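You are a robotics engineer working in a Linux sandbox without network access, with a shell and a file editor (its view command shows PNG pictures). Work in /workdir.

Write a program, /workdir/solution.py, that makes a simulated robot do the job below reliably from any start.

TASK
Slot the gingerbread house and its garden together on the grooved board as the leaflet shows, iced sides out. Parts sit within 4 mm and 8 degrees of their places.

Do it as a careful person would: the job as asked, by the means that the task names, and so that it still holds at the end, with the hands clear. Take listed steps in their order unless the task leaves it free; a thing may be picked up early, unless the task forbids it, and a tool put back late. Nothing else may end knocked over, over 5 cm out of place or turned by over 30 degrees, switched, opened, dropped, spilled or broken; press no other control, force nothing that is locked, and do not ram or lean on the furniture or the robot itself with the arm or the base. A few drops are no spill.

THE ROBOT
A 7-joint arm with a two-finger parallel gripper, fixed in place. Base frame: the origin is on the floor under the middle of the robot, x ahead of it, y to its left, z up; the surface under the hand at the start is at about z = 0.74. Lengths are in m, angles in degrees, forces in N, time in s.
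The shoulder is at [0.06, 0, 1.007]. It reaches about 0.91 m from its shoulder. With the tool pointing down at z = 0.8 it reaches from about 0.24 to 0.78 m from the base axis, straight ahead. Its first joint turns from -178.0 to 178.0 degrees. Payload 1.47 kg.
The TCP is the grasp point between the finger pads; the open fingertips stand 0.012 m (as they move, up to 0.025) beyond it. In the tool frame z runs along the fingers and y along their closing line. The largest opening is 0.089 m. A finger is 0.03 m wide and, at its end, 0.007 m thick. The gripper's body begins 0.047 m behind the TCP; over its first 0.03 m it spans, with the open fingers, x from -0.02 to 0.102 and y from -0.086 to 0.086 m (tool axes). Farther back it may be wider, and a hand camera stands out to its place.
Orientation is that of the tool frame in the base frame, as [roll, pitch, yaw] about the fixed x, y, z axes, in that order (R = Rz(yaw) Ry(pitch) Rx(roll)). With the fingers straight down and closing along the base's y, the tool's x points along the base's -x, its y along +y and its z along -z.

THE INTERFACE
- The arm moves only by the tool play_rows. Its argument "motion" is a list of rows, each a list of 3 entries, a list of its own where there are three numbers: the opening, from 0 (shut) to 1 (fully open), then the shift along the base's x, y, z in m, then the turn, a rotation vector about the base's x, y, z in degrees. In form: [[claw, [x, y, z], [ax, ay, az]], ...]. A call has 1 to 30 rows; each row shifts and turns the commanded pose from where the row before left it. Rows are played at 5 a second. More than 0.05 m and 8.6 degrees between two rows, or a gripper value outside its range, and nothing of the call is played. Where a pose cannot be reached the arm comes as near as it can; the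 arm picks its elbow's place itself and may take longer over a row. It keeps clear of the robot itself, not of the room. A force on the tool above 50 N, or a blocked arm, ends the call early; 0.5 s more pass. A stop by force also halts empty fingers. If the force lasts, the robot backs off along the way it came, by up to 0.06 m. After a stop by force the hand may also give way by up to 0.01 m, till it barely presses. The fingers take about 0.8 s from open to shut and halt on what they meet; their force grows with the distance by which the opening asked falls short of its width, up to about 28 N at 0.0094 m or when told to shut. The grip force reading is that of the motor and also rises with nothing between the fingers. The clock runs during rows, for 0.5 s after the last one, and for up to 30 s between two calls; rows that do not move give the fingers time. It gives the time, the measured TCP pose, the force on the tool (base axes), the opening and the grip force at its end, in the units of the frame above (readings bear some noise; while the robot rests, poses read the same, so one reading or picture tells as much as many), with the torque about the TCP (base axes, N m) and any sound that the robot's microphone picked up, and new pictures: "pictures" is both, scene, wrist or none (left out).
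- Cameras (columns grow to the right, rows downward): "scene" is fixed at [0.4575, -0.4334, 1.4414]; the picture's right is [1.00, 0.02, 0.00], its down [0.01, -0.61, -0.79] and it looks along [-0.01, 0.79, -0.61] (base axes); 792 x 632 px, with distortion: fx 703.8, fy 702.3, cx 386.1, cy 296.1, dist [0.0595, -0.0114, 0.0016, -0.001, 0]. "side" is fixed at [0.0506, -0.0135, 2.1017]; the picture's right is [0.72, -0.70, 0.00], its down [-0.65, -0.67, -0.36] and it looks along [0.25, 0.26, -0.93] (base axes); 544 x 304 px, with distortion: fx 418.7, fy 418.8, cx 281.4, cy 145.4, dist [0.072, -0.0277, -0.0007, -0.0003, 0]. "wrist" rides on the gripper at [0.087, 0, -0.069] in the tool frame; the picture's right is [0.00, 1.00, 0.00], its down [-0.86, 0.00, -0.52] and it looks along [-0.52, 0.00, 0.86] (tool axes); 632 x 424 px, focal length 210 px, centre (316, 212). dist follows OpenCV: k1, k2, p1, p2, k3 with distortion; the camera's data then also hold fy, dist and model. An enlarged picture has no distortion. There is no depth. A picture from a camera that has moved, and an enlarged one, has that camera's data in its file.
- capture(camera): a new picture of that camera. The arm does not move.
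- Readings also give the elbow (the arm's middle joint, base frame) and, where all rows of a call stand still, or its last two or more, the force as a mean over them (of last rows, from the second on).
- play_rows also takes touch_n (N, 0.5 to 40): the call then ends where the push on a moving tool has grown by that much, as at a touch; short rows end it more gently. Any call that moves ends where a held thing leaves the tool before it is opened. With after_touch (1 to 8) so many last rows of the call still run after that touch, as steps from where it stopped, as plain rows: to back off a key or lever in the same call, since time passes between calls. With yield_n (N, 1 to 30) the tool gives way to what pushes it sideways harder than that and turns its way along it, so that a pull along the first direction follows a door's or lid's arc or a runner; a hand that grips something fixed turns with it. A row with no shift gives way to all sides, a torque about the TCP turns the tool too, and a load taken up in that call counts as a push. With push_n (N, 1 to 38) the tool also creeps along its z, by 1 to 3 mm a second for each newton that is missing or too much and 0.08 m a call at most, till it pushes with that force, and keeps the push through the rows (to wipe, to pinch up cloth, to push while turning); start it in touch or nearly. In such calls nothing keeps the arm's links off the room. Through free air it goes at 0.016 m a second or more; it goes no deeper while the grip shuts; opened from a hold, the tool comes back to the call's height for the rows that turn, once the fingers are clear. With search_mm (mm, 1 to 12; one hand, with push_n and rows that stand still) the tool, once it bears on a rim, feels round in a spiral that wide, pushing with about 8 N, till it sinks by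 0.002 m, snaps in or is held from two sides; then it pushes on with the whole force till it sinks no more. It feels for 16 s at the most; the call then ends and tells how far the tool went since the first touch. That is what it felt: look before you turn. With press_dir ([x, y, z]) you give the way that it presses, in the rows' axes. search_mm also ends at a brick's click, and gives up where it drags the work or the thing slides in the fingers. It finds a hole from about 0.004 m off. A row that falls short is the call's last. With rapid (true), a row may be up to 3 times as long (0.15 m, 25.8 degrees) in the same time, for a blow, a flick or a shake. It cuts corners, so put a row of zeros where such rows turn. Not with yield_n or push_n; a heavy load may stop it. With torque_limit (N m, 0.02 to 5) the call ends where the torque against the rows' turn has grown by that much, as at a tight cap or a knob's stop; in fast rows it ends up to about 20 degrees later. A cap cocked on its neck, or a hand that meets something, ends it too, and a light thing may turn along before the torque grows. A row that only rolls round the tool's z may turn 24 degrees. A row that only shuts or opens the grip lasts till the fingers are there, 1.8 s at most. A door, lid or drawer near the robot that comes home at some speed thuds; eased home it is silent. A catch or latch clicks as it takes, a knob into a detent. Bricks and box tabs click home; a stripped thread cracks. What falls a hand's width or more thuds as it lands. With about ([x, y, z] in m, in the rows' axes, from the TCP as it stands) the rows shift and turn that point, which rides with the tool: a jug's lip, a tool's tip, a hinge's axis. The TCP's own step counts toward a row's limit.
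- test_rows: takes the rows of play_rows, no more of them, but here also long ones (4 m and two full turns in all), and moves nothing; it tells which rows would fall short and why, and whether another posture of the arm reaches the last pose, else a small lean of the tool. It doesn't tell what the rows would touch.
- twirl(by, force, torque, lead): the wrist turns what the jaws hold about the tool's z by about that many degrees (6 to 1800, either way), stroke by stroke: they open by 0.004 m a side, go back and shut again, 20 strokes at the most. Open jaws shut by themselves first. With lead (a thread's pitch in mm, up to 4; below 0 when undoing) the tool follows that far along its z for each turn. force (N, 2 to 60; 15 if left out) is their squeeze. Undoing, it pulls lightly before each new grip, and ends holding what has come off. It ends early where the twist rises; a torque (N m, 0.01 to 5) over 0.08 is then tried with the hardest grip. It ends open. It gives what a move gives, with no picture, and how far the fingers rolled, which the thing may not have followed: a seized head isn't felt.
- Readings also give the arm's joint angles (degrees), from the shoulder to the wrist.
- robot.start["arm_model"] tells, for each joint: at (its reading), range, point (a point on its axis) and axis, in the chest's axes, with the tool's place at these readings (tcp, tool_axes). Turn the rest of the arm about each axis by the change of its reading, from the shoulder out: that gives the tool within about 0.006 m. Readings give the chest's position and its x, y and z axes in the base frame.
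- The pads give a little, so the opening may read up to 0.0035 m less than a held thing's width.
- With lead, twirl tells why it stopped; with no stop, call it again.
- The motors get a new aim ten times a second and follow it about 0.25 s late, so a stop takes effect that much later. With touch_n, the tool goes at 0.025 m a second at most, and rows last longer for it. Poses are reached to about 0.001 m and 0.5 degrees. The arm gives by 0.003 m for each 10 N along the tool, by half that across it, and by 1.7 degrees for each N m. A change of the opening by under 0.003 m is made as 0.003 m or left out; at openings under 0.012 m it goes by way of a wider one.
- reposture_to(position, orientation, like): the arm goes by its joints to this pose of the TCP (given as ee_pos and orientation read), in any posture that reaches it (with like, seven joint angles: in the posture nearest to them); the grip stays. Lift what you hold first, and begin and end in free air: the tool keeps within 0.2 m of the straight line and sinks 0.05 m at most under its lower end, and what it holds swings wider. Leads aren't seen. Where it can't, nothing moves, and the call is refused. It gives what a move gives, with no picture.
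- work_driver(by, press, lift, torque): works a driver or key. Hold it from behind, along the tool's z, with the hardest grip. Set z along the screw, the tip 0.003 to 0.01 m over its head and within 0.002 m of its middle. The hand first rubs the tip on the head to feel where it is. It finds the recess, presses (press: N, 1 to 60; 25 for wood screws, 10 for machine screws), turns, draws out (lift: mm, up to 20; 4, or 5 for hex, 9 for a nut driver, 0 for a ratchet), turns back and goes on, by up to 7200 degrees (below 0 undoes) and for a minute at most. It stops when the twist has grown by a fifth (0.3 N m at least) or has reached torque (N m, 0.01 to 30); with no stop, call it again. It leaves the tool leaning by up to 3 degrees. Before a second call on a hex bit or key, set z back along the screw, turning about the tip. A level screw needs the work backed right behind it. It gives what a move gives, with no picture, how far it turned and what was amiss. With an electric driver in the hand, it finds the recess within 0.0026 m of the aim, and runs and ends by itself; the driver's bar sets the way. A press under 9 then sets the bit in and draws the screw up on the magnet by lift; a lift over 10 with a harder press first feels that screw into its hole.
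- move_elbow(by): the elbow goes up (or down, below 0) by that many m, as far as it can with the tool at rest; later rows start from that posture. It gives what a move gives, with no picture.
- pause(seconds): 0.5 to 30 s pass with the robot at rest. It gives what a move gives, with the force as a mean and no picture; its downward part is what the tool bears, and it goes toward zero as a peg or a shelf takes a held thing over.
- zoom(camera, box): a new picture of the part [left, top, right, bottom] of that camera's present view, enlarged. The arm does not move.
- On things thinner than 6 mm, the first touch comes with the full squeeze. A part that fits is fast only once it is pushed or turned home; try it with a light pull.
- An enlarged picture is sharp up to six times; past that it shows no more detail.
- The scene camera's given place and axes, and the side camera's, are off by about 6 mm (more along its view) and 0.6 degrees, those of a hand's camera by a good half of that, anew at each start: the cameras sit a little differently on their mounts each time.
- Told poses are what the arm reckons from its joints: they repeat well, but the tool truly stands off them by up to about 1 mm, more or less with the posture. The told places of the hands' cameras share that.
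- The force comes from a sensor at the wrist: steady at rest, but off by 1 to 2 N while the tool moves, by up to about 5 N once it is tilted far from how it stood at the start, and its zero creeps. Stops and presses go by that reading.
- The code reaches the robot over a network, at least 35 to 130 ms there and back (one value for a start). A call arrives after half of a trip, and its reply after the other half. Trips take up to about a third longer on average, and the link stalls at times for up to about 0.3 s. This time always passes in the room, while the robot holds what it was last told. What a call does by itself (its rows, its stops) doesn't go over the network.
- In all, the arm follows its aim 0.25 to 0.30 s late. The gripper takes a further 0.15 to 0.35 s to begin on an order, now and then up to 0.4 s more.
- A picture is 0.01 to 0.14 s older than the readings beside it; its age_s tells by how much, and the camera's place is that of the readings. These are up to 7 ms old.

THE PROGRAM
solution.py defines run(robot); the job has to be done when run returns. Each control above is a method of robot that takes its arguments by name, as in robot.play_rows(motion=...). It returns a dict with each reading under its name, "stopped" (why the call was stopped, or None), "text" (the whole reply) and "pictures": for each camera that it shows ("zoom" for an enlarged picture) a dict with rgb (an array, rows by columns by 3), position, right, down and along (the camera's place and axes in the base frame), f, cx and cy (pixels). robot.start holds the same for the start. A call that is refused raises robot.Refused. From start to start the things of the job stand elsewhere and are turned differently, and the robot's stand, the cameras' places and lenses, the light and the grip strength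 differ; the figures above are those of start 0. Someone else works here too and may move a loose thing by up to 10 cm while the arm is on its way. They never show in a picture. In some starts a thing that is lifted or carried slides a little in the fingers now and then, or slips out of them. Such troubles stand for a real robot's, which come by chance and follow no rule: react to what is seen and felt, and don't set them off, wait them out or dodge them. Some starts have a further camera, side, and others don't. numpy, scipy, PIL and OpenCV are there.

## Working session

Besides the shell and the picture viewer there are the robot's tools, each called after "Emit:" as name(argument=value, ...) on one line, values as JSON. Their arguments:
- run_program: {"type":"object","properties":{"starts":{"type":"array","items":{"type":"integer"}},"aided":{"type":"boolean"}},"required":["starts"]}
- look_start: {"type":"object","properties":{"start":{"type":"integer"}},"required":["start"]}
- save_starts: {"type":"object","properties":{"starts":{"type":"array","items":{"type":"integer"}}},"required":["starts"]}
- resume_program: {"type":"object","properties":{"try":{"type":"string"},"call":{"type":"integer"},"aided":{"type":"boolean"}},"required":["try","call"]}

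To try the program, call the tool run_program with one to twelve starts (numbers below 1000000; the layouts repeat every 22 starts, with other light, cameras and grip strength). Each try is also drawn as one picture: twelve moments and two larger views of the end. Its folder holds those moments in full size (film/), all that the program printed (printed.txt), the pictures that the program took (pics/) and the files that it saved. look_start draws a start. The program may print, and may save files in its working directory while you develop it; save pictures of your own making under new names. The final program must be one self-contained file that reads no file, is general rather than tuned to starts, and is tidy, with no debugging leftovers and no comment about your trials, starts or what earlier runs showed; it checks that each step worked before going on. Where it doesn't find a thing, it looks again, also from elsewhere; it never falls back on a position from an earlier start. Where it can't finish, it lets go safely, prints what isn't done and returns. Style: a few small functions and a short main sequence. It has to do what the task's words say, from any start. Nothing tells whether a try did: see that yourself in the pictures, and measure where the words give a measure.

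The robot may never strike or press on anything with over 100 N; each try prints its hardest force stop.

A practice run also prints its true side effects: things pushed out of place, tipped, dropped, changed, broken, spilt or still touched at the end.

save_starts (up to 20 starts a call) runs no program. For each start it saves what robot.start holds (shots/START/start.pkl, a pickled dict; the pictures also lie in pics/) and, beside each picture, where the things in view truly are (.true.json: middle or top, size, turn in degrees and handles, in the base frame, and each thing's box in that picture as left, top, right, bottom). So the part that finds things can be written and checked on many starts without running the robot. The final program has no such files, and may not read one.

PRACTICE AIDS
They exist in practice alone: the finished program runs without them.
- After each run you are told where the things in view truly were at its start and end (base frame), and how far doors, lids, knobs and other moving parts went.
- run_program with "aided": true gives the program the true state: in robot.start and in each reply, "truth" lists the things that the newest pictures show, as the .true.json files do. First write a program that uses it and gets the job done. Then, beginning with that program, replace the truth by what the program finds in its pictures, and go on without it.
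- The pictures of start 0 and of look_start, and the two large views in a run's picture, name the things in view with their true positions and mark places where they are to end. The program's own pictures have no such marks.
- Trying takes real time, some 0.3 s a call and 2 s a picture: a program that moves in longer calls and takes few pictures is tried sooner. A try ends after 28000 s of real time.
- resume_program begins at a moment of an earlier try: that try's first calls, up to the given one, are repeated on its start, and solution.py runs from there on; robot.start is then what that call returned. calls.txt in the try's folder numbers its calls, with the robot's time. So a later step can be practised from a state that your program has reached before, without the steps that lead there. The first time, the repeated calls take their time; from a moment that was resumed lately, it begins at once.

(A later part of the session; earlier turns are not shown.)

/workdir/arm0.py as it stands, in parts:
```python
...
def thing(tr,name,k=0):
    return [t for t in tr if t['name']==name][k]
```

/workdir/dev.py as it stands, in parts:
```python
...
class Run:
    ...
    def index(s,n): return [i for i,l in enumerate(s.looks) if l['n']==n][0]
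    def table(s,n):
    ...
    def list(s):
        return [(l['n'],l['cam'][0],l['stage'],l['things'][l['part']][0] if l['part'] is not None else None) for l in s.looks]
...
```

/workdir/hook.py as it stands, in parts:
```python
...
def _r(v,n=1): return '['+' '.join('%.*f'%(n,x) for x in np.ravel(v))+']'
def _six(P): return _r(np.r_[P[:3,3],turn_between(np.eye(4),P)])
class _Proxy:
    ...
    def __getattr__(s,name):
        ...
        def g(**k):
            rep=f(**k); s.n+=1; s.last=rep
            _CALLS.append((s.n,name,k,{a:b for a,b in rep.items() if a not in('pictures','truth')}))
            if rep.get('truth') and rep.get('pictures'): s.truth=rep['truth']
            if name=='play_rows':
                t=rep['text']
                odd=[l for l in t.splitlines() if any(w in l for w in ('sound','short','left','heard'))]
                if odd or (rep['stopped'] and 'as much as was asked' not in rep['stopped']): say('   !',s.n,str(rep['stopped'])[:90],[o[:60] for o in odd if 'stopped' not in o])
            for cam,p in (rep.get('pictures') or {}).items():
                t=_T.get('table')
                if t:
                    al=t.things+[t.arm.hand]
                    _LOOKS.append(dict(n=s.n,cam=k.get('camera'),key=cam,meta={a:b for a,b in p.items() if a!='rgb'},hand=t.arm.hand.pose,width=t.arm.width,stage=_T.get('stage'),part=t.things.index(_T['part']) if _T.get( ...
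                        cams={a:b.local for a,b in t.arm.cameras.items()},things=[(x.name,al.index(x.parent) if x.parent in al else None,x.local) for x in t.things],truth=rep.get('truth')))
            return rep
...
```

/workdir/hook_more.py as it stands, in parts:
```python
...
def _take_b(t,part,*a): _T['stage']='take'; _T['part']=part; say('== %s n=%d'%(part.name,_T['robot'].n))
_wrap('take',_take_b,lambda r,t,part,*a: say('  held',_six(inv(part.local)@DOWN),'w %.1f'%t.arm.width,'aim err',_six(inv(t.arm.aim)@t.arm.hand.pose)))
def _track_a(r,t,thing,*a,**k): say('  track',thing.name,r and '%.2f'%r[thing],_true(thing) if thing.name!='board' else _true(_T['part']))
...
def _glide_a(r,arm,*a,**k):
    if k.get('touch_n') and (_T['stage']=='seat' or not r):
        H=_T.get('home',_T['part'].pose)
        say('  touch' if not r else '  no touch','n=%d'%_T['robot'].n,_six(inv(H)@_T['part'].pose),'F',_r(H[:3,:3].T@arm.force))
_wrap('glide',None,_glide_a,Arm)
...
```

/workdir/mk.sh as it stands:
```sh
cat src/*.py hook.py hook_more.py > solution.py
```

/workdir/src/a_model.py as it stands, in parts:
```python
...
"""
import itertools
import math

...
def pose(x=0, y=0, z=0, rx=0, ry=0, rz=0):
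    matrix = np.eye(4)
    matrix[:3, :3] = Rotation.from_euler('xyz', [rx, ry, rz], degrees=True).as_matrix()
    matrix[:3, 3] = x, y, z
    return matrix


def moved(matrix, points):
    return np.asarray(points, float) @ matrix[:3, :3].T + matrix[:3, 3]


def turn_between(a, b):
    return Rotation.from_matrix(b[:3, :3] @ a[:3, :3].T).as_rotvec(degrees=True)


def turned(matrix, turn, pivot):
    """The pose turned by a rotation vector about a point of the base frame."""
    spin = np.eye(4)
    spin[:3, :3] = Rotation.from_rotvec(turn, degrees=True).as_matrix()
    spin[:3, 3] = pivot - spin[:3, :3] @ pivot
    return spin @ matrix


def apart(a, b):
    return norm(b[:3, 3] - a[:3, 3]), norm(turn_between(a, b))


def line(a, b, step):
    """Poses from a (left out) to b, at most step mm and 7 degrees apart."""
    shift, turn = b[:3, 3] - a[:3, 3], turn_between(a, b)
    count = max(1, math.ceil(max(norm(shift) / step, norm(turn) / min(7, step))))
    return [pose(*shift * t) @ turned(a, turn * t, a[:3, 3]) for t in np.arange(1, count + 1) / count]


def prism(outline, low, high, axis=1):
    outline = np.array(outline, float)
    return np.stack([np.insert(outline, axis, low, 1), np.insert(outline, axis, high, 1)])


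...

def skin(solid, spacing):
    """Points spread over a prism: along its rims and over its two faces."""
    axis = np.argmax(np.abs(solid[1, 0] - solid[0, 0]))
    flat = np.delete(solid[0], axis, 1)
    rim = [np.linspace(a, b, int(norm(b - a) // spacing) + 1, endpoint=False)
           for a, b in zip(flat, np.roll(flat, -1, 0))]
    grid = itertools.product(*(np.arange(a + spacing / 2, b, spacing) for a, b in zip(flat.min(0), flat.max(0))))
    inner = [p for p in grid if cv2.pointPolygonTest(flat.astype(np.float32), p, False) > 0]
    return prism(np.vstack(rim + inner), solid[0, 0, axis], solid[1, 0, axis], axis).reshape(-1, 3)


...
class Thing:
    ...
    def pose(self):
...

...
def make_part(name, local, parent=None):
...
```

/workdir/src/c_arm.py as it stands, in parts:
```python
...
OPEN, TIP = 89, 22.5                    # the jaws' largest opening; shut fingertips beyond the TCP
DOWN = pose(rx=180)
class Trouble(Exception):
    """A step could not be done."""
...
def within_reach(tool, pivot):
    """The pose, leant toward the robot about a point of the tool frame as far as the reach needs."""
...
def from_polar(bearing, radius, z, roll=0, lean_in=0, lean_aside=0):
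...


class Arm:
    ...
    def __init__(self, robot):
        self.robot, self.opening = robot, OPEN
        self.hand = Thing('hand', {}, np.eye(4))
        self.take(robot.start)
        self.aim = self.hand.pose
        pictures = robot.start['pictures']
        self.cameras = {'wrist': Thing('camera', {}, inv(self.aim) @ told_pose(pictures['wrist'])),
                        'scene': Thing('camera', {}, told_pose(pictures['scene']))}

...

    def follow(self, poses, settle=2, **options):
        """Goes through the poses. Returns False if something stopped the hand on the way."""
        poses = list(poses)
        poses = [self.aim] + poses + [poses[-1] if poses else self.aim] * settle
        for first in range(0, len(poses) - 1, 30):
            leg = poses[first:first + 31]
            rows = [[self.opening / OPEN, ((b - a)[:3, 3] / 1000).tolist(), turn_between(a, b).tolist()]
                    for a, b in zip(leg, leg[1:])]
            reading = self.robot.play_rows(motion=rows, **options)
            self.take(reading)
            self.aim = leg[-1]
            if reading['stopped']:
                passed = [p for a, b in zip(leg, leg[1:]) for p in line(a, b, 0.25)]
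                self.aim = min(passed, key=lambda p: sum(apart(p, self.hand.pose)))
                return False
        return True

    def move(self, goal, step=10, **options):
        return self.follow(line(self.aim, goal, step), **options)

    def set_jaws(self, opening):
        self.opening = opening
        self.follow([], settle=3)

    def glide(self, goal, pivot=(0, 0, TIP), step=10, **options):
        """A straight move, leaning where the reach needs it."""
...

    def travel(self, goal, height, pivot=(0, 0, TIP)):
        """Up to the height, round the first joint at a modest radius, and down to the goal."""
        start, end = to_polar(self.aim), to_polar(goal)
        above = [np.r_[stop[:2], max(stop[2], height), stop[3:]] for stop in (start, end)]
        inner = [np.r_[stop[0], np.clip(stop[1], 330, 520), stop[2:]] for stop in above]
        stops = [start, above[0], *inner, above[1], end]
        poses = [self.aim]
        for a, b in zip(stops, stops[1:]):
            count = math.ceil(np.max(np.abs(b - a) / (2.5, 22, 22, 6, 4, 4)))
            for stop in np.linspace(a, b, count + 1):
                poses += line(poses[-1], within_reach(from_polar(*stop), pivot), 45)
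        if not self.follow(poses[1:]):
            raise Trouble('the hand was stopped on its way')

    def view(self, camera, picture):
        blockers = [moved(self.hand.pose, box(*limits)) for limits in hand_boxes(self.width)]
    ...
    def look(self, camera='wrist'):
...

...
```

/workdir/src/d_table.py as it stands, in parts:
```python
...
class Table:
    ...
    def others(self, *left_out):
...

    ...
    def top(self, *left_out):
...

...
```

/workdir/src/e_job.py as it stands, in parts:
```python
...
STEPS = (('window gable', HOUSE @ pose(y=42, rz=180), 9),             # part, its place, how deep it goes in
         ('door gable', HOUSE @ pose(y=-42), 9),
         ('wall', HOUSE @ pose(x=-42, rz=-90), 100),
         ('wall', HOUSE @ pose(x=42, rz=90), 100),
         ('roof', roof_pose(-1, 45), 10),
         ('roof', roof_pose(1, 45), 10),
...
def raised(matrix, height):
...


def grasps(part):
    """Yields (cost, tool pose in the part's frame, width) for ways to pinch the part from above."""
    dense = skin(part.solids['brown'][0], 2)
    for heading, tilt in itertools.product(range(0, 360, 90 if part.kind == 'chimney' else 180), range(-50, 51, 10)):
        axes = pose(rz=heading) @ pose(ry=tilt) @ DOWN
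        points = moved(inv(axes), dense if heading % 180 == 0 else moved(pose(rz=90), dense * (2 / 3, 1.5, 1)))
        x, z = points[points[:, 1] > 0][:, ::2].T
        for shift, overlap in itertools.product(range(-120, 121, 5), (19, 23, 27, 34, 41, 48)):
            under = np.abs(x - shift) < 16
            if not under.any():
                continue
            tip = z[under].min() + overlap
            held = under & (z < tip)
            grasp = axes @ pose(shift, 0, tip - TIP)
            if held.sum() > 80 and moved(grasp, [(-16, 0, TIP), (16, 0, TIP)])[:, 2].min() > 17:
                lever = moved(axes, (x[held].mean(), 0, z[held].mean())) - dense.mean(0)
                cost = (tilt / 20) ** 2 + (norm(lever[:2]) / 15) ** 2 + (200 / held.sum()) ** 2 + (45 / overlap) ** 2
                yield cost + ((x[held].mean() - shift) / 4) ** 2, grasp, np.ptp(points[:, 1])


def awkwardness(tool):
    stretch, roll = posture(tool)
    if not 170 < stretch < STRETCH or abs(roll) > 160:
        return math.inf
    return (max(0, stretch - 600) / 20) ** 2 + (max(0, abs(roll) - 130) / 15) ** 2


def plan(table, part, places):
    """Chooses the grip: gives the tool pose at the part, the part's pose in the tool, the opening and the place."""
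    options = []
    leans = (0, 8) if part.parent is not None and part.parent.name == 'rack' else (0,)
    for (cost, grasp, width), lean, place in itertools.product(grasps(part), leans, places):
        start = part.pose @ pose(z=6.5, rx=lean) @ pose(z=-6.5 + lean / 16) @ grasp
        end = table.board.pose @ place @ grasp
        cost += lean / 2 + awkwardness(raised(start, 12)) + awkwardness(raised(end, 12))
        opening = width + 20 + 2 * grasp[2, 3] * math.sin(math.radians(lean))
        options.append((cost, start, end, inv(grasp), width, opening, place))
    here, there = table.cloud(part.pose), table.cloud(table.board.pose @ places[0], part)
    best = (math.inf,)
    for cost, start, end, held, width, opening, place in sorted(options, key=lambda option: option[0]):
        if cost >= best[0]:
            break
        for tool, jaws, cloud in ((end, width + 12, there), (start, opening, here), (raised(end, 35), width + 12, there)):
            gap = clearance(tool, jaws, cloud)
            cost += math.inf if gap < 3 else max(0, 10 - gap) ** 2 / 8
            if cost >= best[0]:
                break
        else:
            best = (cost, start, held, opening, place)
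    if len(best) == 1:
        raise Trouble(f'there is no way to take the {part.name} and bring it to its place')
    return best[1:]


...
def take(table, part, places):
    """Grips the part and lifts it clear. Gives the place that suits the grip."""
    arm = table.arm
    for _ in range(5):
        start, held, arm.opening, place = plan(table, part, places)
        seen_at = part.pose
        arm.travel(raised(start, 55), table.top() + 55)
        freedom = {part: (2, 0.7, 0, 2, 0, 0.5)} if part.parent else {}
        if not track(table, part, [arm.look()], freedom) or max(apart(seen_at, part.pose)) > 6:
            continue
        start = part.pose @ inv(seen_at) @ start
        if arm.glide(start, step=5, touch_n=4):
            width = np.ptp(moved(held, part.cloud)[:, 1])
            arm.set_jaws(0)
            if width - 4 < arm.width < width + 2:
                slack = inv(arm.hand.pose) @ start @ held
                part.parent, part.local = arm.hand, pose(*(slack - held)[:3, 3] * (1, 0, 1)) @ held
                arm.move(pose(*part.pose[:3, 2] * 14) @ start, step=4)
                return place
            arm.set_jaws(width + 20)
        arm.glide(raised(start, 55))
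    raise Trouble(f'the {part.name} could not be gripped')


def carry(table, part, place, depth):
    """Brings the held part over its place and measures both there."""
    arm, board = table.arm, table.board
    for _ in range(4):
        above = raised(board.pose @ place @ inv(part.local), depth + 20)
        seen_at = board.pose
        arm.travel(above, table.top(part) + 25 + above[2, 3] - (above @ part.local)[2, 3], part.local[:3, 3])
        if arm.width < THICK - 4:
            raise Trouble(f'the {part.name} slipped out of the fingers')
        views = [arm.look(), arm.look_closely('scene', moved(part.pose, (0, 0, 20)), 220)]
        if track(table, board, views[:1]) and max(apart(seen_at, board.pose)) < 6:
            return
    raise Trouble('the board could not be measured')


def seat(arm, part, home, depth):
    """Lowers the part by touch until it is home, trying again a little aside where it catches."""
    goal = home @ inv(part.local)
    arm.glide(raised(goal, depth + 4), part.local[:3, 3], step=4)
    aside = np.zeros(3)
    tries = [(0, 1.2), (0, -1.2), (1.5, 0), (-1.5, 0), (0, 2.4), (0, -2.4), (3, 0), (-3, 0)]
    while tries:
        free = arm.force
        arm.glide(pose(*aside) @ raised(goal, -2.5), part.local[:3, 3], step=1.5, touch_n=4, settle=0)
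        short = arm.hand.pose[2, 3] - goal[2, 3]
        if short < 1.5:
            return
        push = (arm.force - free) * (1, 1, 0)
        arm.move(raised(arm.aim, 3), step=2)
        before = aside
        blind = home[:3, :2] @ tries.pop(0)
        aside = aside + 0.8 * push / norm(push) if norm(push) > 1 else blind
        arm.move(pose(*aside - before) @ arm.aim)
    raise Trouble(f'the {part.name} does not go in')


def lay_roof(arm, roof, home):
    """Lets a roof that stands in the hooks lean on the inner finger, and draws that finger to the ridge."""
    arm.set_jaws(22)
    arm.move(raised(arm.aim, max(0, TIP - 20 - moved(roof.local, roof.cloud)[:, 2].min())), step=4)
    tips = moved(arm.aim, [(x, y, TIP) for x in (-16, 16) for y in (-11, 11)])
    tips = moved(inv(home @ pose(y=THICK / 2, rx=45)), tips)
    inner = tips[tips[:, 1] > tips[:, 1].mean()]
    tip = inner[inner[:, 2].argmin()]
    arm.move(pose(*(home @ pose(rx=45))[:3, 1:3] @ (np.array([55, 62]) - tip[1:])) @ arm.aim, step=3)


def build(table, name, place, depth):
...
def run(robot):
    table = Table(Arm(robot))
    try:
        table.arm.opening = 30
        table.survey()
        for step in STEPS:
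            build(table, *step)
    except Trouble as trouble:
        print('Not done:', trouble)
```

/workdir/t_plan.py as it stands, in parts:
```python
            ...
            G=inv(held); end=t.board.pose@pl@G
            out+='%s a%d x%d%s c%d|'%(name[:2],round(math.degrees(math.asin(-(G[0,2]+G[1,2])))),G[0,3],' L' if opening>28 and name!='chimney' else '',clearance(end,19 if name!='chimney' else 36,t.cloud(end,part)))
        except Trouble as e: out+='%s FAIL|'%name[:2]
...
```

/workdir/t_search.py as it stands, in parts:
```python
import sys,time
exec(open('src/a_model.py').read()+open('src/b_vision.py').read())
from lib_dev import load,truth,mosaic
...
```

```bash
cd /workdir && python - <<'EOF'
s=open('src/c_arm.py').read()
old=s[s.index('    def follow(self'):s.index('    def move(self')]
s=s.replace(old,'''    def follow(self, poses, settle=2, **options):
        """Goes through the poses. Returns False if something stopped the hand on the way."""
        poses = list(poses)
        poses += [poses[-1] if poses else self.aim] * settle
        for first in range(0, len(poses), 30):
            rows, aims = [], [self.aim]
            for goal in poses[first:first + 30]:
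                shift, turn = (goal - aims[-1])[:3, 3].round(1), turn_between(aims[-1], goal).round(1)
                rows.append([round(self.opening / OPEN, 2), (shift / 1000).tolist(), turn.tolist()])
                aims.append(pose(*shift) @ turned(aims[-1], turn, aims[-1][:3, 3]))
            reading = self.robot.play_rows(motion=rows, **options)
            self.take(reading)
            self.aim, self.stopped = aims[-1], reading['stopped'] or ''
            if 'line' in self.stopped:
                passed = [p for a, b in zip(aims, aims[1:]) for p in line(a, b, 0.25)]
                self.aim = min(passed, key=lambda p: sum(apart(p, self.hand.pose)))
            elif self.stopped:
                self.aim = self.hand.pose
            if self.stopped:
                return False
        return True

''')
s=s.replace('''        self.follow([], settle=3)
''','''        if not self.follow([], settle=3):
            self.follow([], settle=3)
''')
s=s.replace("self.robot, self.opening = robot, OPEN","self.robot, self.opening, self.stopped = robot, OPEN, ''")
s=s.replace("(2.5, 22, 22, 6, 4, 4)","(3, 30, 30, 7, 5, 5)")
s=s.replace('''            raise Trouble('the hand was stopped on its way')
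''','''            raise Trouble('the hand was stopped on its way')
        self.aim = pose(*(self.hand.pose - self.aim)[:3, 3] / 4) @ self.aim       # keeps the reckoning from drifting
''')
s=s.replace("line(poses[-1], within_reach(from_polar(*stop), pivot), 45)","line(poses[-1], within_reach(from_polar(*stop), pivot), 48)")
open('src/c_arm.py','w').write(s)
s=open('src/a_model.py').read()
s=s.replace("at most step mm and 7 degrees apart","at most step mm and 8 degrees apart").replace("min(7, step)","min(8, step)")
open('src/a_model.py','w').write(s)

s=open('src/e_job.py').read()
old=s[s.index('def grasps(part)'):s.index('def awkwardness')]
s=s.replace(old,'''@functools.cache
def grasps(kind):
    """Ways to pinch a part from above: (cost, tool pose in the part's frame, width)."""
    found = []
    for heading, tilt in itertools.product(range(0, 360, 90 if kind == 'chimney' else 180), range(-50, 51, 10)):
        solid = moved(pose(rz=-heading), make_part(kind, np.eye(4)).solids['brown'][0])
        outline = solid[0, :, ::2] if heading % 180 == 0 else [(-12, 0), (12, 0), (12, 42), (-12, 42)]
        face = skin(prism(outline, 0, 1), 2, rim=False)
        face = face[face[:, 1] == 0]
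        axes = pose(ry=tilt) @ DOWN
        x, _, z = moved(inv(axes), face).T
        for shift, overlap in itertools.product(range(-120, 121, 5), (19, 23, 28, 34, 41, 48)):
            tip = z[np.abs(x - shift) < 16].min(initial=999) + overlap
            grasp = axes @ pose(shift, 0, tip - TIP)
            if moved(grasp, [(-16, 0, TIP), (16, 0, TIP)])[:, 2].min() < 14.5:
                continue
            slides = np.arange(0, 45, 2)[:, None]
            held = (np.abs(x - slides * axes[2, 0] - shift) < 16) & (z - slides * axes[2, 2] < tip)
            reserve = 2 * (held.sum(1) > 30).sum()                 # how far the part may slide and still be held
            if held[0].sum() > 80:
                lever = face[held[0], 0].mean() - face[:, 0].mean()
                cost = (tilt / 20) ** 2 + (lever / 15) ** 2 + (200 / held[0].sum()) ** 2 + (45 / reserve) ** 2
                found.append((cost, pose(rz=heading) @ grasp, np.ptp(solid[..., 1])))
    return found


''')
s=s.replace("grasps(part), leans","grasps(part.kind), leans")
s=s.replace("""            arm.set_jaws(0)
""","""            arm.set_jaws(width - 1 if part.kind == 'chimney' else 0)           # the chimney dents in a full grip
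""")
s=s.replace("freedom = {part: (2, 0.7, 0, 2, 0, 0.5)}","freedom = {part: (0.5, 0.5, 0, 2, 0, 0.5)}")
s=s.replace("depth + 20)","depth + 30)").replace("table.top(part) + 25","table.top(part) + 35")
old=s[s.index('def seat('):s.index('def lay_roof')]
s=s.replace(old,'''def seat(arm, part, home, depth):
    """Lowers the part by touch until it is home, trying again a little aside where it catches."""
    goal = home @ inv(part.local)
    pivot = part.local[:3, 3]
    arm.glide(raised(goal, depth + 25), pivot, step=4, settle=0)
    for aside in [(0, 0), (0, 1.5), (0, -1.5), (1.5, 0), (-1.5, 0)]:
        shifted = pose(*home[:3, :2] @ aside) @ goal
        arm.move(raised(shifted, arm.aim[2, 3] - goal[2, 3]), settle=0)
        arm.glide(raised(shifted, -3), pivot, step=2, touch_n=4, settle=0)
        if 'left the tool' in arm.stopped:
            raise Trouble(f'the {part.name} slipped out of the fingers')
        short = arm.hand.pose[2, 3] - goal[2, 3]
        if short < 2.5 or short < 28 and depth != 9:
            return
        arm.move(raised(arm.aim, 2), step=2)
    arm.glide(raised(goal, -3), pivot, step=2, touch_n=4, settle=0)


''')
s=s.replace("""        for step in STEPS:
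            build(table, *step)
""","""        for step in STEPS:
            try:
                build(table, *step)
            except Trouble as trouble:
                print('Not done:', trouble)
                held = [thing for thing in table.things if thing.parent is table.arm.hand]
                table.things = table.others(*held)
                if 'left the tool' not in table.arm.stopped:
                    raise
                table.arm.look()
""")
open('src/e_job.py','w').write(s)
s=open('src/a_model.py').read()
s=s.replace("import itertools\n","import functools\nimport itertools\n")
s=s.replace('''def skin(solid, spacing):''','''def skin(solid, spacing, rim=True):''')
s=s.replace('''    rim = [np.linspace(a, b, int(norm(b - a) // spacing) + 1, endpoint=False)
           for a, b in zip(flat, np.roll(flat, -1, 0))]''','''    rim = [np.linspace(a, b, int(norm(b - a) // spacing) + 1, endpoint=False)
           for a, b in zip(flat, np.roll(flat, -1, 0)) if rim]''')
open('src/a_model.py','w').write(s)
s=open('hook_more.py').read()
s=s.replace("""'w %.1f'%t.arm.width,'aim err',_six(inv(t.arm.aim)@t.arm.hand.pose)))""","""'w %.1f'%t.arm.width,'aim err',_r((inv(t.arm.aim)@t.arm.hand.pose)[:3,3]),'t',_T['robot'].last['time_s']))""")
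s=s.replace("'F',_r(H[:3,:3].T@arm.force))","'F',_r(H[:3,:3].T@arm.force),'t',_T['robot'].last['time_s'])")
open('hook_more.py','w').write(s)
s=open('hook.py').read()
s=s.replace("[o[:60] for o in odd if 'stopped' not in o])","[o[:60] for o in odd if 'stopped' not in o],'t',rep['time_s'])")
open('hook.py','w').write(s)
s=open('t_plan.py').read()
s=s.replace("""out+='%s a%d x%d%s c%d|'%(name[:2],round(math.degrees(math.asin(-(G[0,2]+G[1,2])))),G[0,3],""","""out+='%s a%d x%d z%d%s c%d|'%(name[:2],round(math.degrees(math.asin(-(G[0,2]+G[1,2])))),G[0,3],G[2,3],""")
open('t_plan.py','w').write(s)
EOF
sh mk.sh; python t_plan.py 0 4 5 8
```

```text
 0 wi a-30 x-5 z99 c66|do a20 x6 z104 c23|wa a0 x-5 z71 c6|wa a0 x-5 z71 c6|ro a0 x0 z57 c23|ro a-10 x0 z60 c20|ch a0 x0 z40 c12|sh a20 x20 z42 c8|ta a0 x25 z60 c5|fe a-20 x-15 z42 c6|fe a20 x15 z42 c6|do a10 x12 z41 c8| 11.8
 4 wi a-20 x-9 z99 c65|do a20 x5 z103 c23|wa a0 x5 z71 c6|wa a0 x5 z71 c6|ro a0 x0 z57 c23|ro a-10 x0 z60 c20|ch a30 x0 z42 c14|sh a-20 x-9 z54 c12|ta a-10 x-28 z46 c5|fe a-20 x-15 z42 c6|fe FAIL|do a-10 x18 z40 c10| 7.0
 5 wi a-40 x-4 z122 L c86|do a0 x0 z107 c21|wa a0 x-5 z71 c6|wa a0 x-5 z71 c6|ro a0 x0 z57 c23|ro a-30 x-4 z68 c19|ch a0 x0 z40 c12|sh a20 x16 z44 c11|ta a0 x-25 z60 c5|fe a-20 x-15 z42 c6|fe a20 x15 z42 c6|do a0 x10 z40 c9| 8.4
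 8 wi a-20 x-6 z104 c70|do a0 x0 z107 c21|wa a0 x-5 z71 c6|wa a0 x-5 z71 c6|ro a0 x0 z57 c23|ro a-10 x0 z60 c20|ch a0 x0 z40 c12|sh a-20 x-9 z54 c12|ta a0 x-25 z60 c5|fe a-20 x-15 z42 c6|fe FAIL|do a0 x10 z40 c9| 5.4
```

```bash
cd /workdir && ls && cat src/a_model.py src/b_vision.py
```

```text
arm0.py
cal3_told.pkl
cal3_tool.pkl
dev.py
exp.py
fit_board.py
fit_parts.py
fitdev.py
hook.py
hook_more.py
lib_dev.py
main.py
mk.sh
pics
rect_parts.py
runs
shots
solution.py
src
start0
t_plan.py
t_search.py
t_survey.py
"""Builds the gingerbread house and its garden on the grooved board, in the leaflet's order.

Lengths are in mm and angles in degrees; poses are 4 x 4 matrices. A part's frame has its origin
in the middle of its foot, x along it, z up and the iced side toward -y.
"""
import functools
import itertools
import math

import cv2
import numpy as np
from numpy.linalg import inv, norm
from scipy.optimize import least_squares
from scipy.spatial.transform import Rotation


# ---------------------------------------------------------------- geometry

def pose(x=0, y=0, z=0, rx=0, ry=0, rz=0):
    matrix = np.eye(4)
    matrix[:3, :3] = Rotation.from_euler('xyz', [rx, ry, rz], degrees=True).as_matrix()
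    matrix[:3, 3] = x, y, z
    return matrix


def moved(matrix, points):
    return np.asarray(points, float) @ matrix[:3, :3].T + matrix[:3, 3]


def turn_between(a, b):
    return Rotation.from_matrix(b[:3, :3] @ a[:3, :3].T).as_rotvec(degrees=True)


def turned(matrix, turn, pivot):
    """The pose turned by a rotation vector about a point of the base frame."""
    spin = np.eye(4)
    spin[:3, :3] = Rotation.from_rotvec(turn, degrees=True).as_matrix()
    spin[:3, 3] = pivot - spin[:3, :3] @ pivot
    return spin @ matrix


def apart(a, b):
    return norm(b[:3, 3] - a[:3, 3]), norm(turn_between(a, b))


def line(a, b, step):
    """Poses from a (left out) to b, at most step mm and 8 degrees apart."""
    shift, turn = b[:3, 3] - a[:3, 3], turn_between(a, b)
    count = max(1, math.ceil(max(norm(shift) / step, norm(turn) / min(8, step))))
    return [pose(*shift * t) @ turned(a, turn * t, a[:3, 3]) for t in np.arange(1, count + 1) / count]


def prism(outline, low, high, axis=1):
    outline = np.array(outline, float)
    return np.stack([np.insert(outline, axis, low, 1), np.insert(outline, axis, high, 1)])


def box(x0, x1, y0, y1, z0, z1):
    return prism([(x0, y0), (x1, y0), (x1, y1), (x0, y1)], z0, z1, axis=2)


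def mirrored(half):
    return half + [(-x, z) for x, z in half[::-1] if x]


def oblong(x, y):
    return [(-x, y), (-x, -y), (x, -y), (x, y), (-x, y)]


def skin(solid, spacing, rim=True):
    """Points spread over a prism: along its rims and over its two faces."""
    axis = np.argmax(np.abs(solid[1, 0] - solid[0, 0]))
    flat = np.delete(solid[0], axis, 1)
    rim = [np.linspace(a, b, int(norm(b - a) // spacing) + 1, endpoint=False)
           for a, b in zip(flat, np.roll(flat, -1, 0)) if rim]
    grid = itertools.product(*(np.arange(a + spacing / 2, b, spacing) for a, b in zip(flat.min(0), flat.max(0))))
    inner = [p for p in grid if cv2.pointPolygonTest(flat.astype(np.float32), p, False) > 0]
    return prism(np.vstack(rim + inner), solid[0, 0, axis], solid[1, 0, axis], axis).reshape(-1, 3)


# ---------------------------------------------------------------- the kit

THICK = 7
OUTLINES = {
    'gable': mirrored([(62, 0), (62, 56.5), (76.7, 76), (70.6, 82.2), (62, 73.5), (48.3, 87), (46.2, 84.5),
                       (46.2, 40), (37.8, 40), (37.8, 97.4), (0, 135)]),
    'wall': mirrored([(37.8, 0), (37.8, 41), (46.2, 41), (46.2, 0), (65, 0), (65, 78)]),
    'roof': mirrored([(70, 0), (70, 85)]),
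    'short tree': mirrored([(33, 0), (33, 10), (22, 34), (26, 34), (15, 66), (6.2, 66), (4.2, 63), (4.2, 33)]),
    'tall tree': mirrored([(0, 34), (4.2, 34), (4.2, 0), (33, 0), (33, 10), (22, 34), (26, 34), (15, 66), (18, 66),
                           (0, 98)]),
    'fence': mirrored([(32, 0), (32, 30), (24, 38), (16, 30), (8, 38), (0, 30)]),
    'dog': [(-28, 0), (28, 0), (28, 10), (16, 10), (16, 36), (31, 39), (32, 49), (23, 50), (19, 60), (13, 51), (7, 37),
            (-15, 35), (-22, 49), (-28, 46), (-23, 28), (-27, 10)],
    'chimney': mirrored([(0, 14), (14, 0), (18, 0), (18, 42)]),
}
RACKS = ((315, 53.0, ('fence', 'short tree', 'tall tree', 'wall', 'roof', 'window gable')),    # length, pitch, contents
         (275, 56.25, ('fence', 'dog', 'wall', 'roof', 'door gable')))
GROOVES = ((-45, 67, 63, [(-27, 27)]), (-45, -17, 63, [(-27, 27)]),             # x, y, end stops, rails
           (98, 45, 34, [(-30, -9), (9, 30)]), (100, -50, 29, [(-27, 27)]),
           (-105, -80, 33, [(-27, 27)]), (15, -80, 33, [(-27, 27)]))
HOUSE = pose(-45, 25)
HOOK = (62, 73.5)                       # the notch of a gable in which a roof's lower edge rests
TABLE_Z = 740


class Thing:
    """Prisms by colour, at a pose that rides with a parent; surround is a line on the bare table round it."""

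    def __init__(self, name, solids, local, parent=None, surround=(), spacing=6):
        self.name, self.solids, self.local, self.parent, self.surround = name, solids, local, parent, surround
        self.points = {colour: np.vstack([skin(s, spacing) for s in group]) for colour, group in solids.items()}

    @property
    def pose(self):
        return self.local if self.parent is None else self.parent.pose @ self.local

    @property
    def cloud(self):
        return np.vstack(list(self.points.values()))

    def hand_over(self, parent, at):
        self.parent, self.local = parent, at if parent is None else inv(parent.pose) @ at


def make_part(name, local, parent=None):
    kind = 'gable' if 'gable' in name else name
    half = 12 if kind == 'chimney' else THICK / 2
    solids = {'brown': [prism(OUTLINES[kind], -half, half)]}
    if kind == 'chimney':
        solids['icing'] = [box(-17, 17, -11, 11, 42, 43.5)]
    part = Thing(name, solids, local, parent, oblong(30, 24))
    part.kind, part.thick = kind, 2 * half
    return part


def make_board():
    def rail(side, gap, height):
        return np.array([(gap, 0), (gap + 4, 0), (gap + 4, height), (gap + 2, height), (gap, height - 2.6)]) * (side, 1)

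    rails = []
    for (x, y, stop, spans), side in itertools.product(GROOVES, (1, -1)):
        rails += [prism(rail(side, 4, 8.8) + (y, 0), x + a, x + b, axis=0) for a, b in spans]
        rails.append(prism(rail(side, stop, 7) + (x, 0), y - 6, y + 6))
    plate = mirrored([(145, -100), (150, -95), (150, 95), (145, 100)])
    solids = {'green': rails, 'white': [prism(plate, -8, 0, axis=2)]}
    return Thing('board', solids, pose(z=TABLE_Z + 10), surround=oblong(162, 112), spacing=10)


def make_rack(length, pitch, names):
    solids = {'wood': [box(-55, 55, -length / 2, length / 2, -7, 0)]}
    rack = Thing('rack', solids, pose(z=TABLE_Z + 8), surround=oblong(80, length / 2 + 12), spacing=10)
    return [rack] + [make_part(name, pose(y=pitch * (i - (len(names) - 1) / 2)), rack) for i, name in enumerate(names)]


def make_leaflet():
    sheet = prism([(0, 0), (2, 0), (143, 265), (141, 265)], -210, 210, axis=0)
    surround = [(-230, 30), (-230, -15), (0, -15), (230, -15), (230, 30)]
    return Thing('leaflet', {'white': [sheet]}, pose(z=TABLE_Z), surround=surround, spacing=15)


# ---------------------------------------------------------------- vision

LAYERS = ('dark', 'icing', 'brown', 'green', 'wood', 'white')       # each is taken to hide those after it


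def ramp(value, low, high):
    return np.clip((value - low) / (high - low), 0, 1)


def colour_maps(rgb):
    """How well each pixel fits each material, from 0 to 1."""
    smooth = cv2.GaussianBlur(rgb, (0, 0), 0.8) + 4
    red, blue = np.log(smooth[..., 0] / smooth[..., 1]), np.log(smooth[..., 2] / smooth[..., 1])
    brown = ramp(red + 0.6 * blue, 0.02, 0.14) * ramp(red, 0.2, 0.35)
    table = ramp(blue - red, 0.04, 0.2) * ramp(blue, -0.12, -0.02)
    white = (1 - table) * ramp(np.hypot(red, blue), 0.34, 0.2) * ramp(smooth[..., 1], 55, 95)
    return {'brown': brown, 'table': table, 'white': white, 'icing': white,
            'green': ramp(-red - blue, 0.2, 0.55) * ramp(-red, 0.05, 0.2),
            'wood': (1 - brown) * ramp(-blue, 0.12, 0.28) * ramp(red, 0, 0.1)}


def told_pose(picture):
    matrix = np.eye(4)
    matrix[:3] = np.stack([picture[key] for key in ('right', 'down', 'along', 'position')], 1) * (1, 1, 1, 1000)
    return matrix


class View:
    """A picture by a camera that rides on a carrier; blockers are convex solids that hide things from it."""

    def __init__(self, picture, camera, carrier, blockers):
        self.rgb = picture['rgb'].astype(np.float32)
        self.maps = colour_maps(self.rgb)
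        self.focal = np.array([picture['f'], picture.get('fy', picture['f'])])
        self.centre = np.array([picture['cx'], picture['cy']]) - 0.5
        self.radial = picture.get('dist', (0, 0))[:2]
        self.size = np.array(self.rgb.shape[1::-1])
        self.camera, self.carrier, self.blockers = camera, carrier, blockers

    @property
    def pose(self):
        return self.carrier @ self.camera.local

    def project(self, frame, points):
        """Pixels of points given in a frame; what lies behind the camera falls far outside."""
        seen = moved(inv(self.pose) @ frame, points)
        flat = seen[..., :2] / np.maximum(seen[..., 2:], 1)
        square = np.minimum((flat ** 2).sum(-1, keepdims=True), 1.5)
        return flat * (1 + self.radial[0] * square + self.radial[1] * square ** 2) * self.focal + self.centre

    def covered(self, things=()):
        """Mask of what the hand and these things hide."""
        mask = np.zeros(self.size[::-1], np.uint8)
        solids = [moved(thing.pose, solid) for thing in things for group in thing.solids.values() for solid in group]
        for solid in self.blockers + solids:
            pixels = self.project(np.eye(4), solid.reshape(-1, 3)).clip(-9e4, 9e4)
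            cv2.fillConvexPoly(mask, cv2.convexHull(pixels.astype(np.int32)), 1)
        return mask


def sample(image, pixels, border=cv2.BORDER_REPLICATE):
    pixels = pixels.astype(np.float32)
    return cv2.remap(image, pixels[..., 0], pixels[..., 1], cv2.INTER_LINEAR, borderMode=border)


def contour(view, frame, solid, mask):
    """Paints a prism into the mask. Returns points on its contour and the contour's normals in the picture."""
    corners = view.project(frame, solid)
    if np.abs(corners).max() > 9e3:
        return np.zeros((0, 3)), np.zeros((0, 2))
    count = solid.shape[1]
    i = np.arange(count)
    j = (i + 1) % count
    faces = [corners[0], corners[1, ::-1], *np.stack([corners[0, j], corners[0, i], corners[1, i], corners[1, j]], 1)]
    for face in faces:
        cv2.fillPoly(mask, [np.round(face * 16).astype(np.int32)], 1, shift=4)
    facing = np.array([cv2.contourArea(face.astype(np.float32), True) > 0 for face in faces])
    sides = facing[2:]
    a, b = np.vstack([np.c_[i, j][sides != facing[0]], np.c_[i, j][sides != facing[1]] + count,
                      np.c_[j, j + count][sides != sides[j]]]).T
    corners, solid = corners.reshape(-1, 2), solid.reshape(-1, 3)
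    along = corners[b] - corners[a]
    counts = np.minimum((norm(along, axis=1) + 1) // 5, 200).astype(int)
    edge = np.repeat(np.arange(len(a)), counts)
    t = ((np.arange(len(edge)) - np.repeat(np.cumsum(counts) - counts, counts) + 0.5) / counts[edge])[:, None]
    normals = along[edge, ::-1] * (1, -1) / norm(along[edge], axis=1, keepdims=True)
    return solid[a[edge]] * (1 - t) + solid[b[edge]] * t, normals


def outlines(view, things):
    """Yields (thing, colour, points, pixels, outward normals) where a thing should border on another colour."""
    hidden = view.covered()
    for colour in LAYERS:
        mask = np.zeros_like(hidden)
        found = [(thing, [contour(view, thing.pose, solid, mask) for solid in thing.solids[colour]])
                 for thing in things if colour in thing.solids]
        blocked = cv2.dilate(hidden, np.ones((7, 7), np.uint8))
        for thing, pieces in found:
            points, normals = (np.vstack(column) for column in zip(*pieces))
            pixels = view.project(thing.pose, points)
            keep = ((pixels > 6) & (pixels < view.size - 7)).all(1)
            if colour == 'brown' and thing.parent is not None and thing.parent.name != 'hand':
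                keep &= points[:, 2] > 12                                        # a foot is behind rails
            points, pixels, normals = points[keep], pixels[keep], normals[keep]
            at = lambda image, shift: image[tuple(np.round(pixels + shift * normals).astype(int).T[::-1])].astype(int)
            outward = (at(mask, -2) - at(mask, 2)) * (1 - at(blocked, 0))
            keep = outward != 0
            if keep.any():
                yield thing, colour, points[keep], pixels[keep], (normals * outward[:, None])[keep]
        hidden |= mask


def find_edges(view, colour, pixels, normals, reach):
    """How far along each normal the colour truly ends, and whether it was seen to."""
    steps = np.arange(-reach - 5, reach + 5.1, 0.5)
    probes = pixels[:, None] + steps[:, None] * normals[:, None]
    fall = cv2.filter2D(sample(view.maps[colour], probes), -1, np.sign(np.arange(6., -7, -1))[None] / 6)
    best = 10 + np.argmax((fall * (1 - 0.3 * (steps / reach) ** 2))[:, 10:-10], 1)
    rows = np.arange(len(pixels))
    window = sample(view.rgb, probes)[rows[:, None], best[:, None] + np.arange(-6, 7)]
    contrast = window[:, :2].mean(1) - window[:, -2:].mean(1)
    slope = np.einsum('nkc,nc->nk', -np.diff(window, axis=1), contrast).clip(0) ** 2
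    return steps[best] + slope @ np.arange(-2.75, 3, 0.5) / (slope.sum(1) + 1e-9), fall[rows, best] > 0.35


def fit(views, things, freedom, reaches=(12, 6, 3)):
    """Moves the things in freedom ({thing: likely x, y, z, rx, ry, rz}) till the outlines meet the pictures.

    Returns for each thing the share of its outline that was met."""
    first = {thing: thing.local for thing in freedom}
    scale = np.concatenate([np.array(likely, float) for likely in freedom.values()])
    free = scale > 0
    watched = [thing for thing in things if thing in freedom or thing.parent in freedom]

    def errors(guess, matches):
        steps = np.zeros(len(scale))
        steps[free] = guess * scale[free]
        for thing, step in zip(freedom, steps.reshape(-1, 6)):
            thing.local = first[thing] @ pose(*step)
        return [((view.project(thing.pose, points) - goals) * normals).sum(1)
                for view, thing, points, goals, normals in matches]

    def costs(guess, matches, softness):
        miss = np.concatenate(errors(guess, matches) + [np.zeros(0)]) / softness
        return np.r_[np.sign(miss) * np.sqrt(np.log1p(miss ** 2)), guess * 1.5]

    guess = np.zeros(free.sum())
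    for reach in reaches:
        matches, expected, met = [], dict.fromkeys(things, 0), dict.fromkeys(things, 0)
        for view in views:
            for thing, colour, points, pixels, normals in outlines(view, things):
                if thing in watched:
                    shift, seen = find_edges(view, colour, pixels, normals, reach)
                    goals = pixels + shift[:, None] * normals
                    matches.append((view, thing, points[seen], goals[seen], normals[seen]))
                    expected[thing] += len(points)
        guess = least_squares(costs, guess, args=(matches, max(0.7, reach / 5)), max_nfev=10).x
        for match, miss in zip(matches, errors(guess, matches)):
            met[match[1]] += (np.abs(miss) < 1.5).sum()
    return {thing: met[thing] / max(expected[thing], 15) for thing in watched}


def clues(family):
    """Flat layers (colour, height, points) of a thing and its riders, and of the bare table round it."""
    root = family[0]
    layers = {}
    for thing in family:
        for colour, points in thing.points.items():
            points = moved(inv(root.pose) @ thing.pose, points)
            points = points[(points[:, 2] < 140) & ((points[:, 2] > 0) | (colour != 'brown'))]
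            band = np.ceil(points[:, 2] / 20)
            for level in np.unique(band):
                layers.setdefault((colour, level), []).append(points[band == level])
    found = [(colour, root.pose[2, 3] + np.vstack(group)[:, 2].mean(), np.vstack(group)[:, :2])
             for (colour, _), group in layers.items()]
    ring = np.vstack([np.linspace(a, b, 15) for a, b in zip(root.surround, root.surround[1:])])
    return found + [('table', TABLE_Z, ring)]


def search(family, views, centre, radius, cell, known):
    """Tries every place and heading on the table round centre, passing over what is known. Gives the best pose."""
    layers = clues(family)
    half = int(max(norm(points, axis=1).max() for _, _, points in layers) / cell) + 2
    span = np.arange(-radius - half * cell, radius + half * cell, cell)
    grid = np.dstack(np.meshgrid(centre[0] + span, centre[1] + span))
    clear = [1 - view.covered(known).astype(np.float32) for view in views]
    evidence = []
    for colour, height, _ in layers:
        pixels = [view.project(pose(z=height), np.insert(grid, 2, 0, 2)) for view in views]
        votes = sum(sample(v.maps[colour] * c, p, cv2.BORDER_CONSTANT) for v, c, p in zip(views, clear, pixels))
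        evidence.append(votes / (0.3 + sum(sample(c, p, cv2.BORDER_CONSTANT) for c, p in zip(clear, pixels))))
    best = (0, family[0].pose)
    for heading in range(0, 360, 5):
        scores = {}
        for (colour, _, points), layer in zip(layers, evidence):
            kernel = np.zeros((2 * half + 1, 2 * half + 1), np.float32)
            cells = np.round(points @ pose(rz=heading)[:2, :2].T / cell).astype(int) + half
            np.add.at(kernel, tuple(cells.T[::-1]), 1 / len(points))
            scores.setdefault(colour, []).append(cv2.filter2D(layer, -1, kernel, borderType=cv2.BORDER_CONSTANT))
        total = np.prod([np.mean(group, 0) + 0.3 * (colour == 'green') for colour, group in scores.items()], 0)
        total *= norm(grid - centre[:2], axis=2) < radius
        at = np.unravel_index(total.argmax(), total.shape)
        if total[at] > best[0]:
            best = (total[at], pose(*grid[at], family[0].pose[2, 3], rz=heading))
    return best[1]
```

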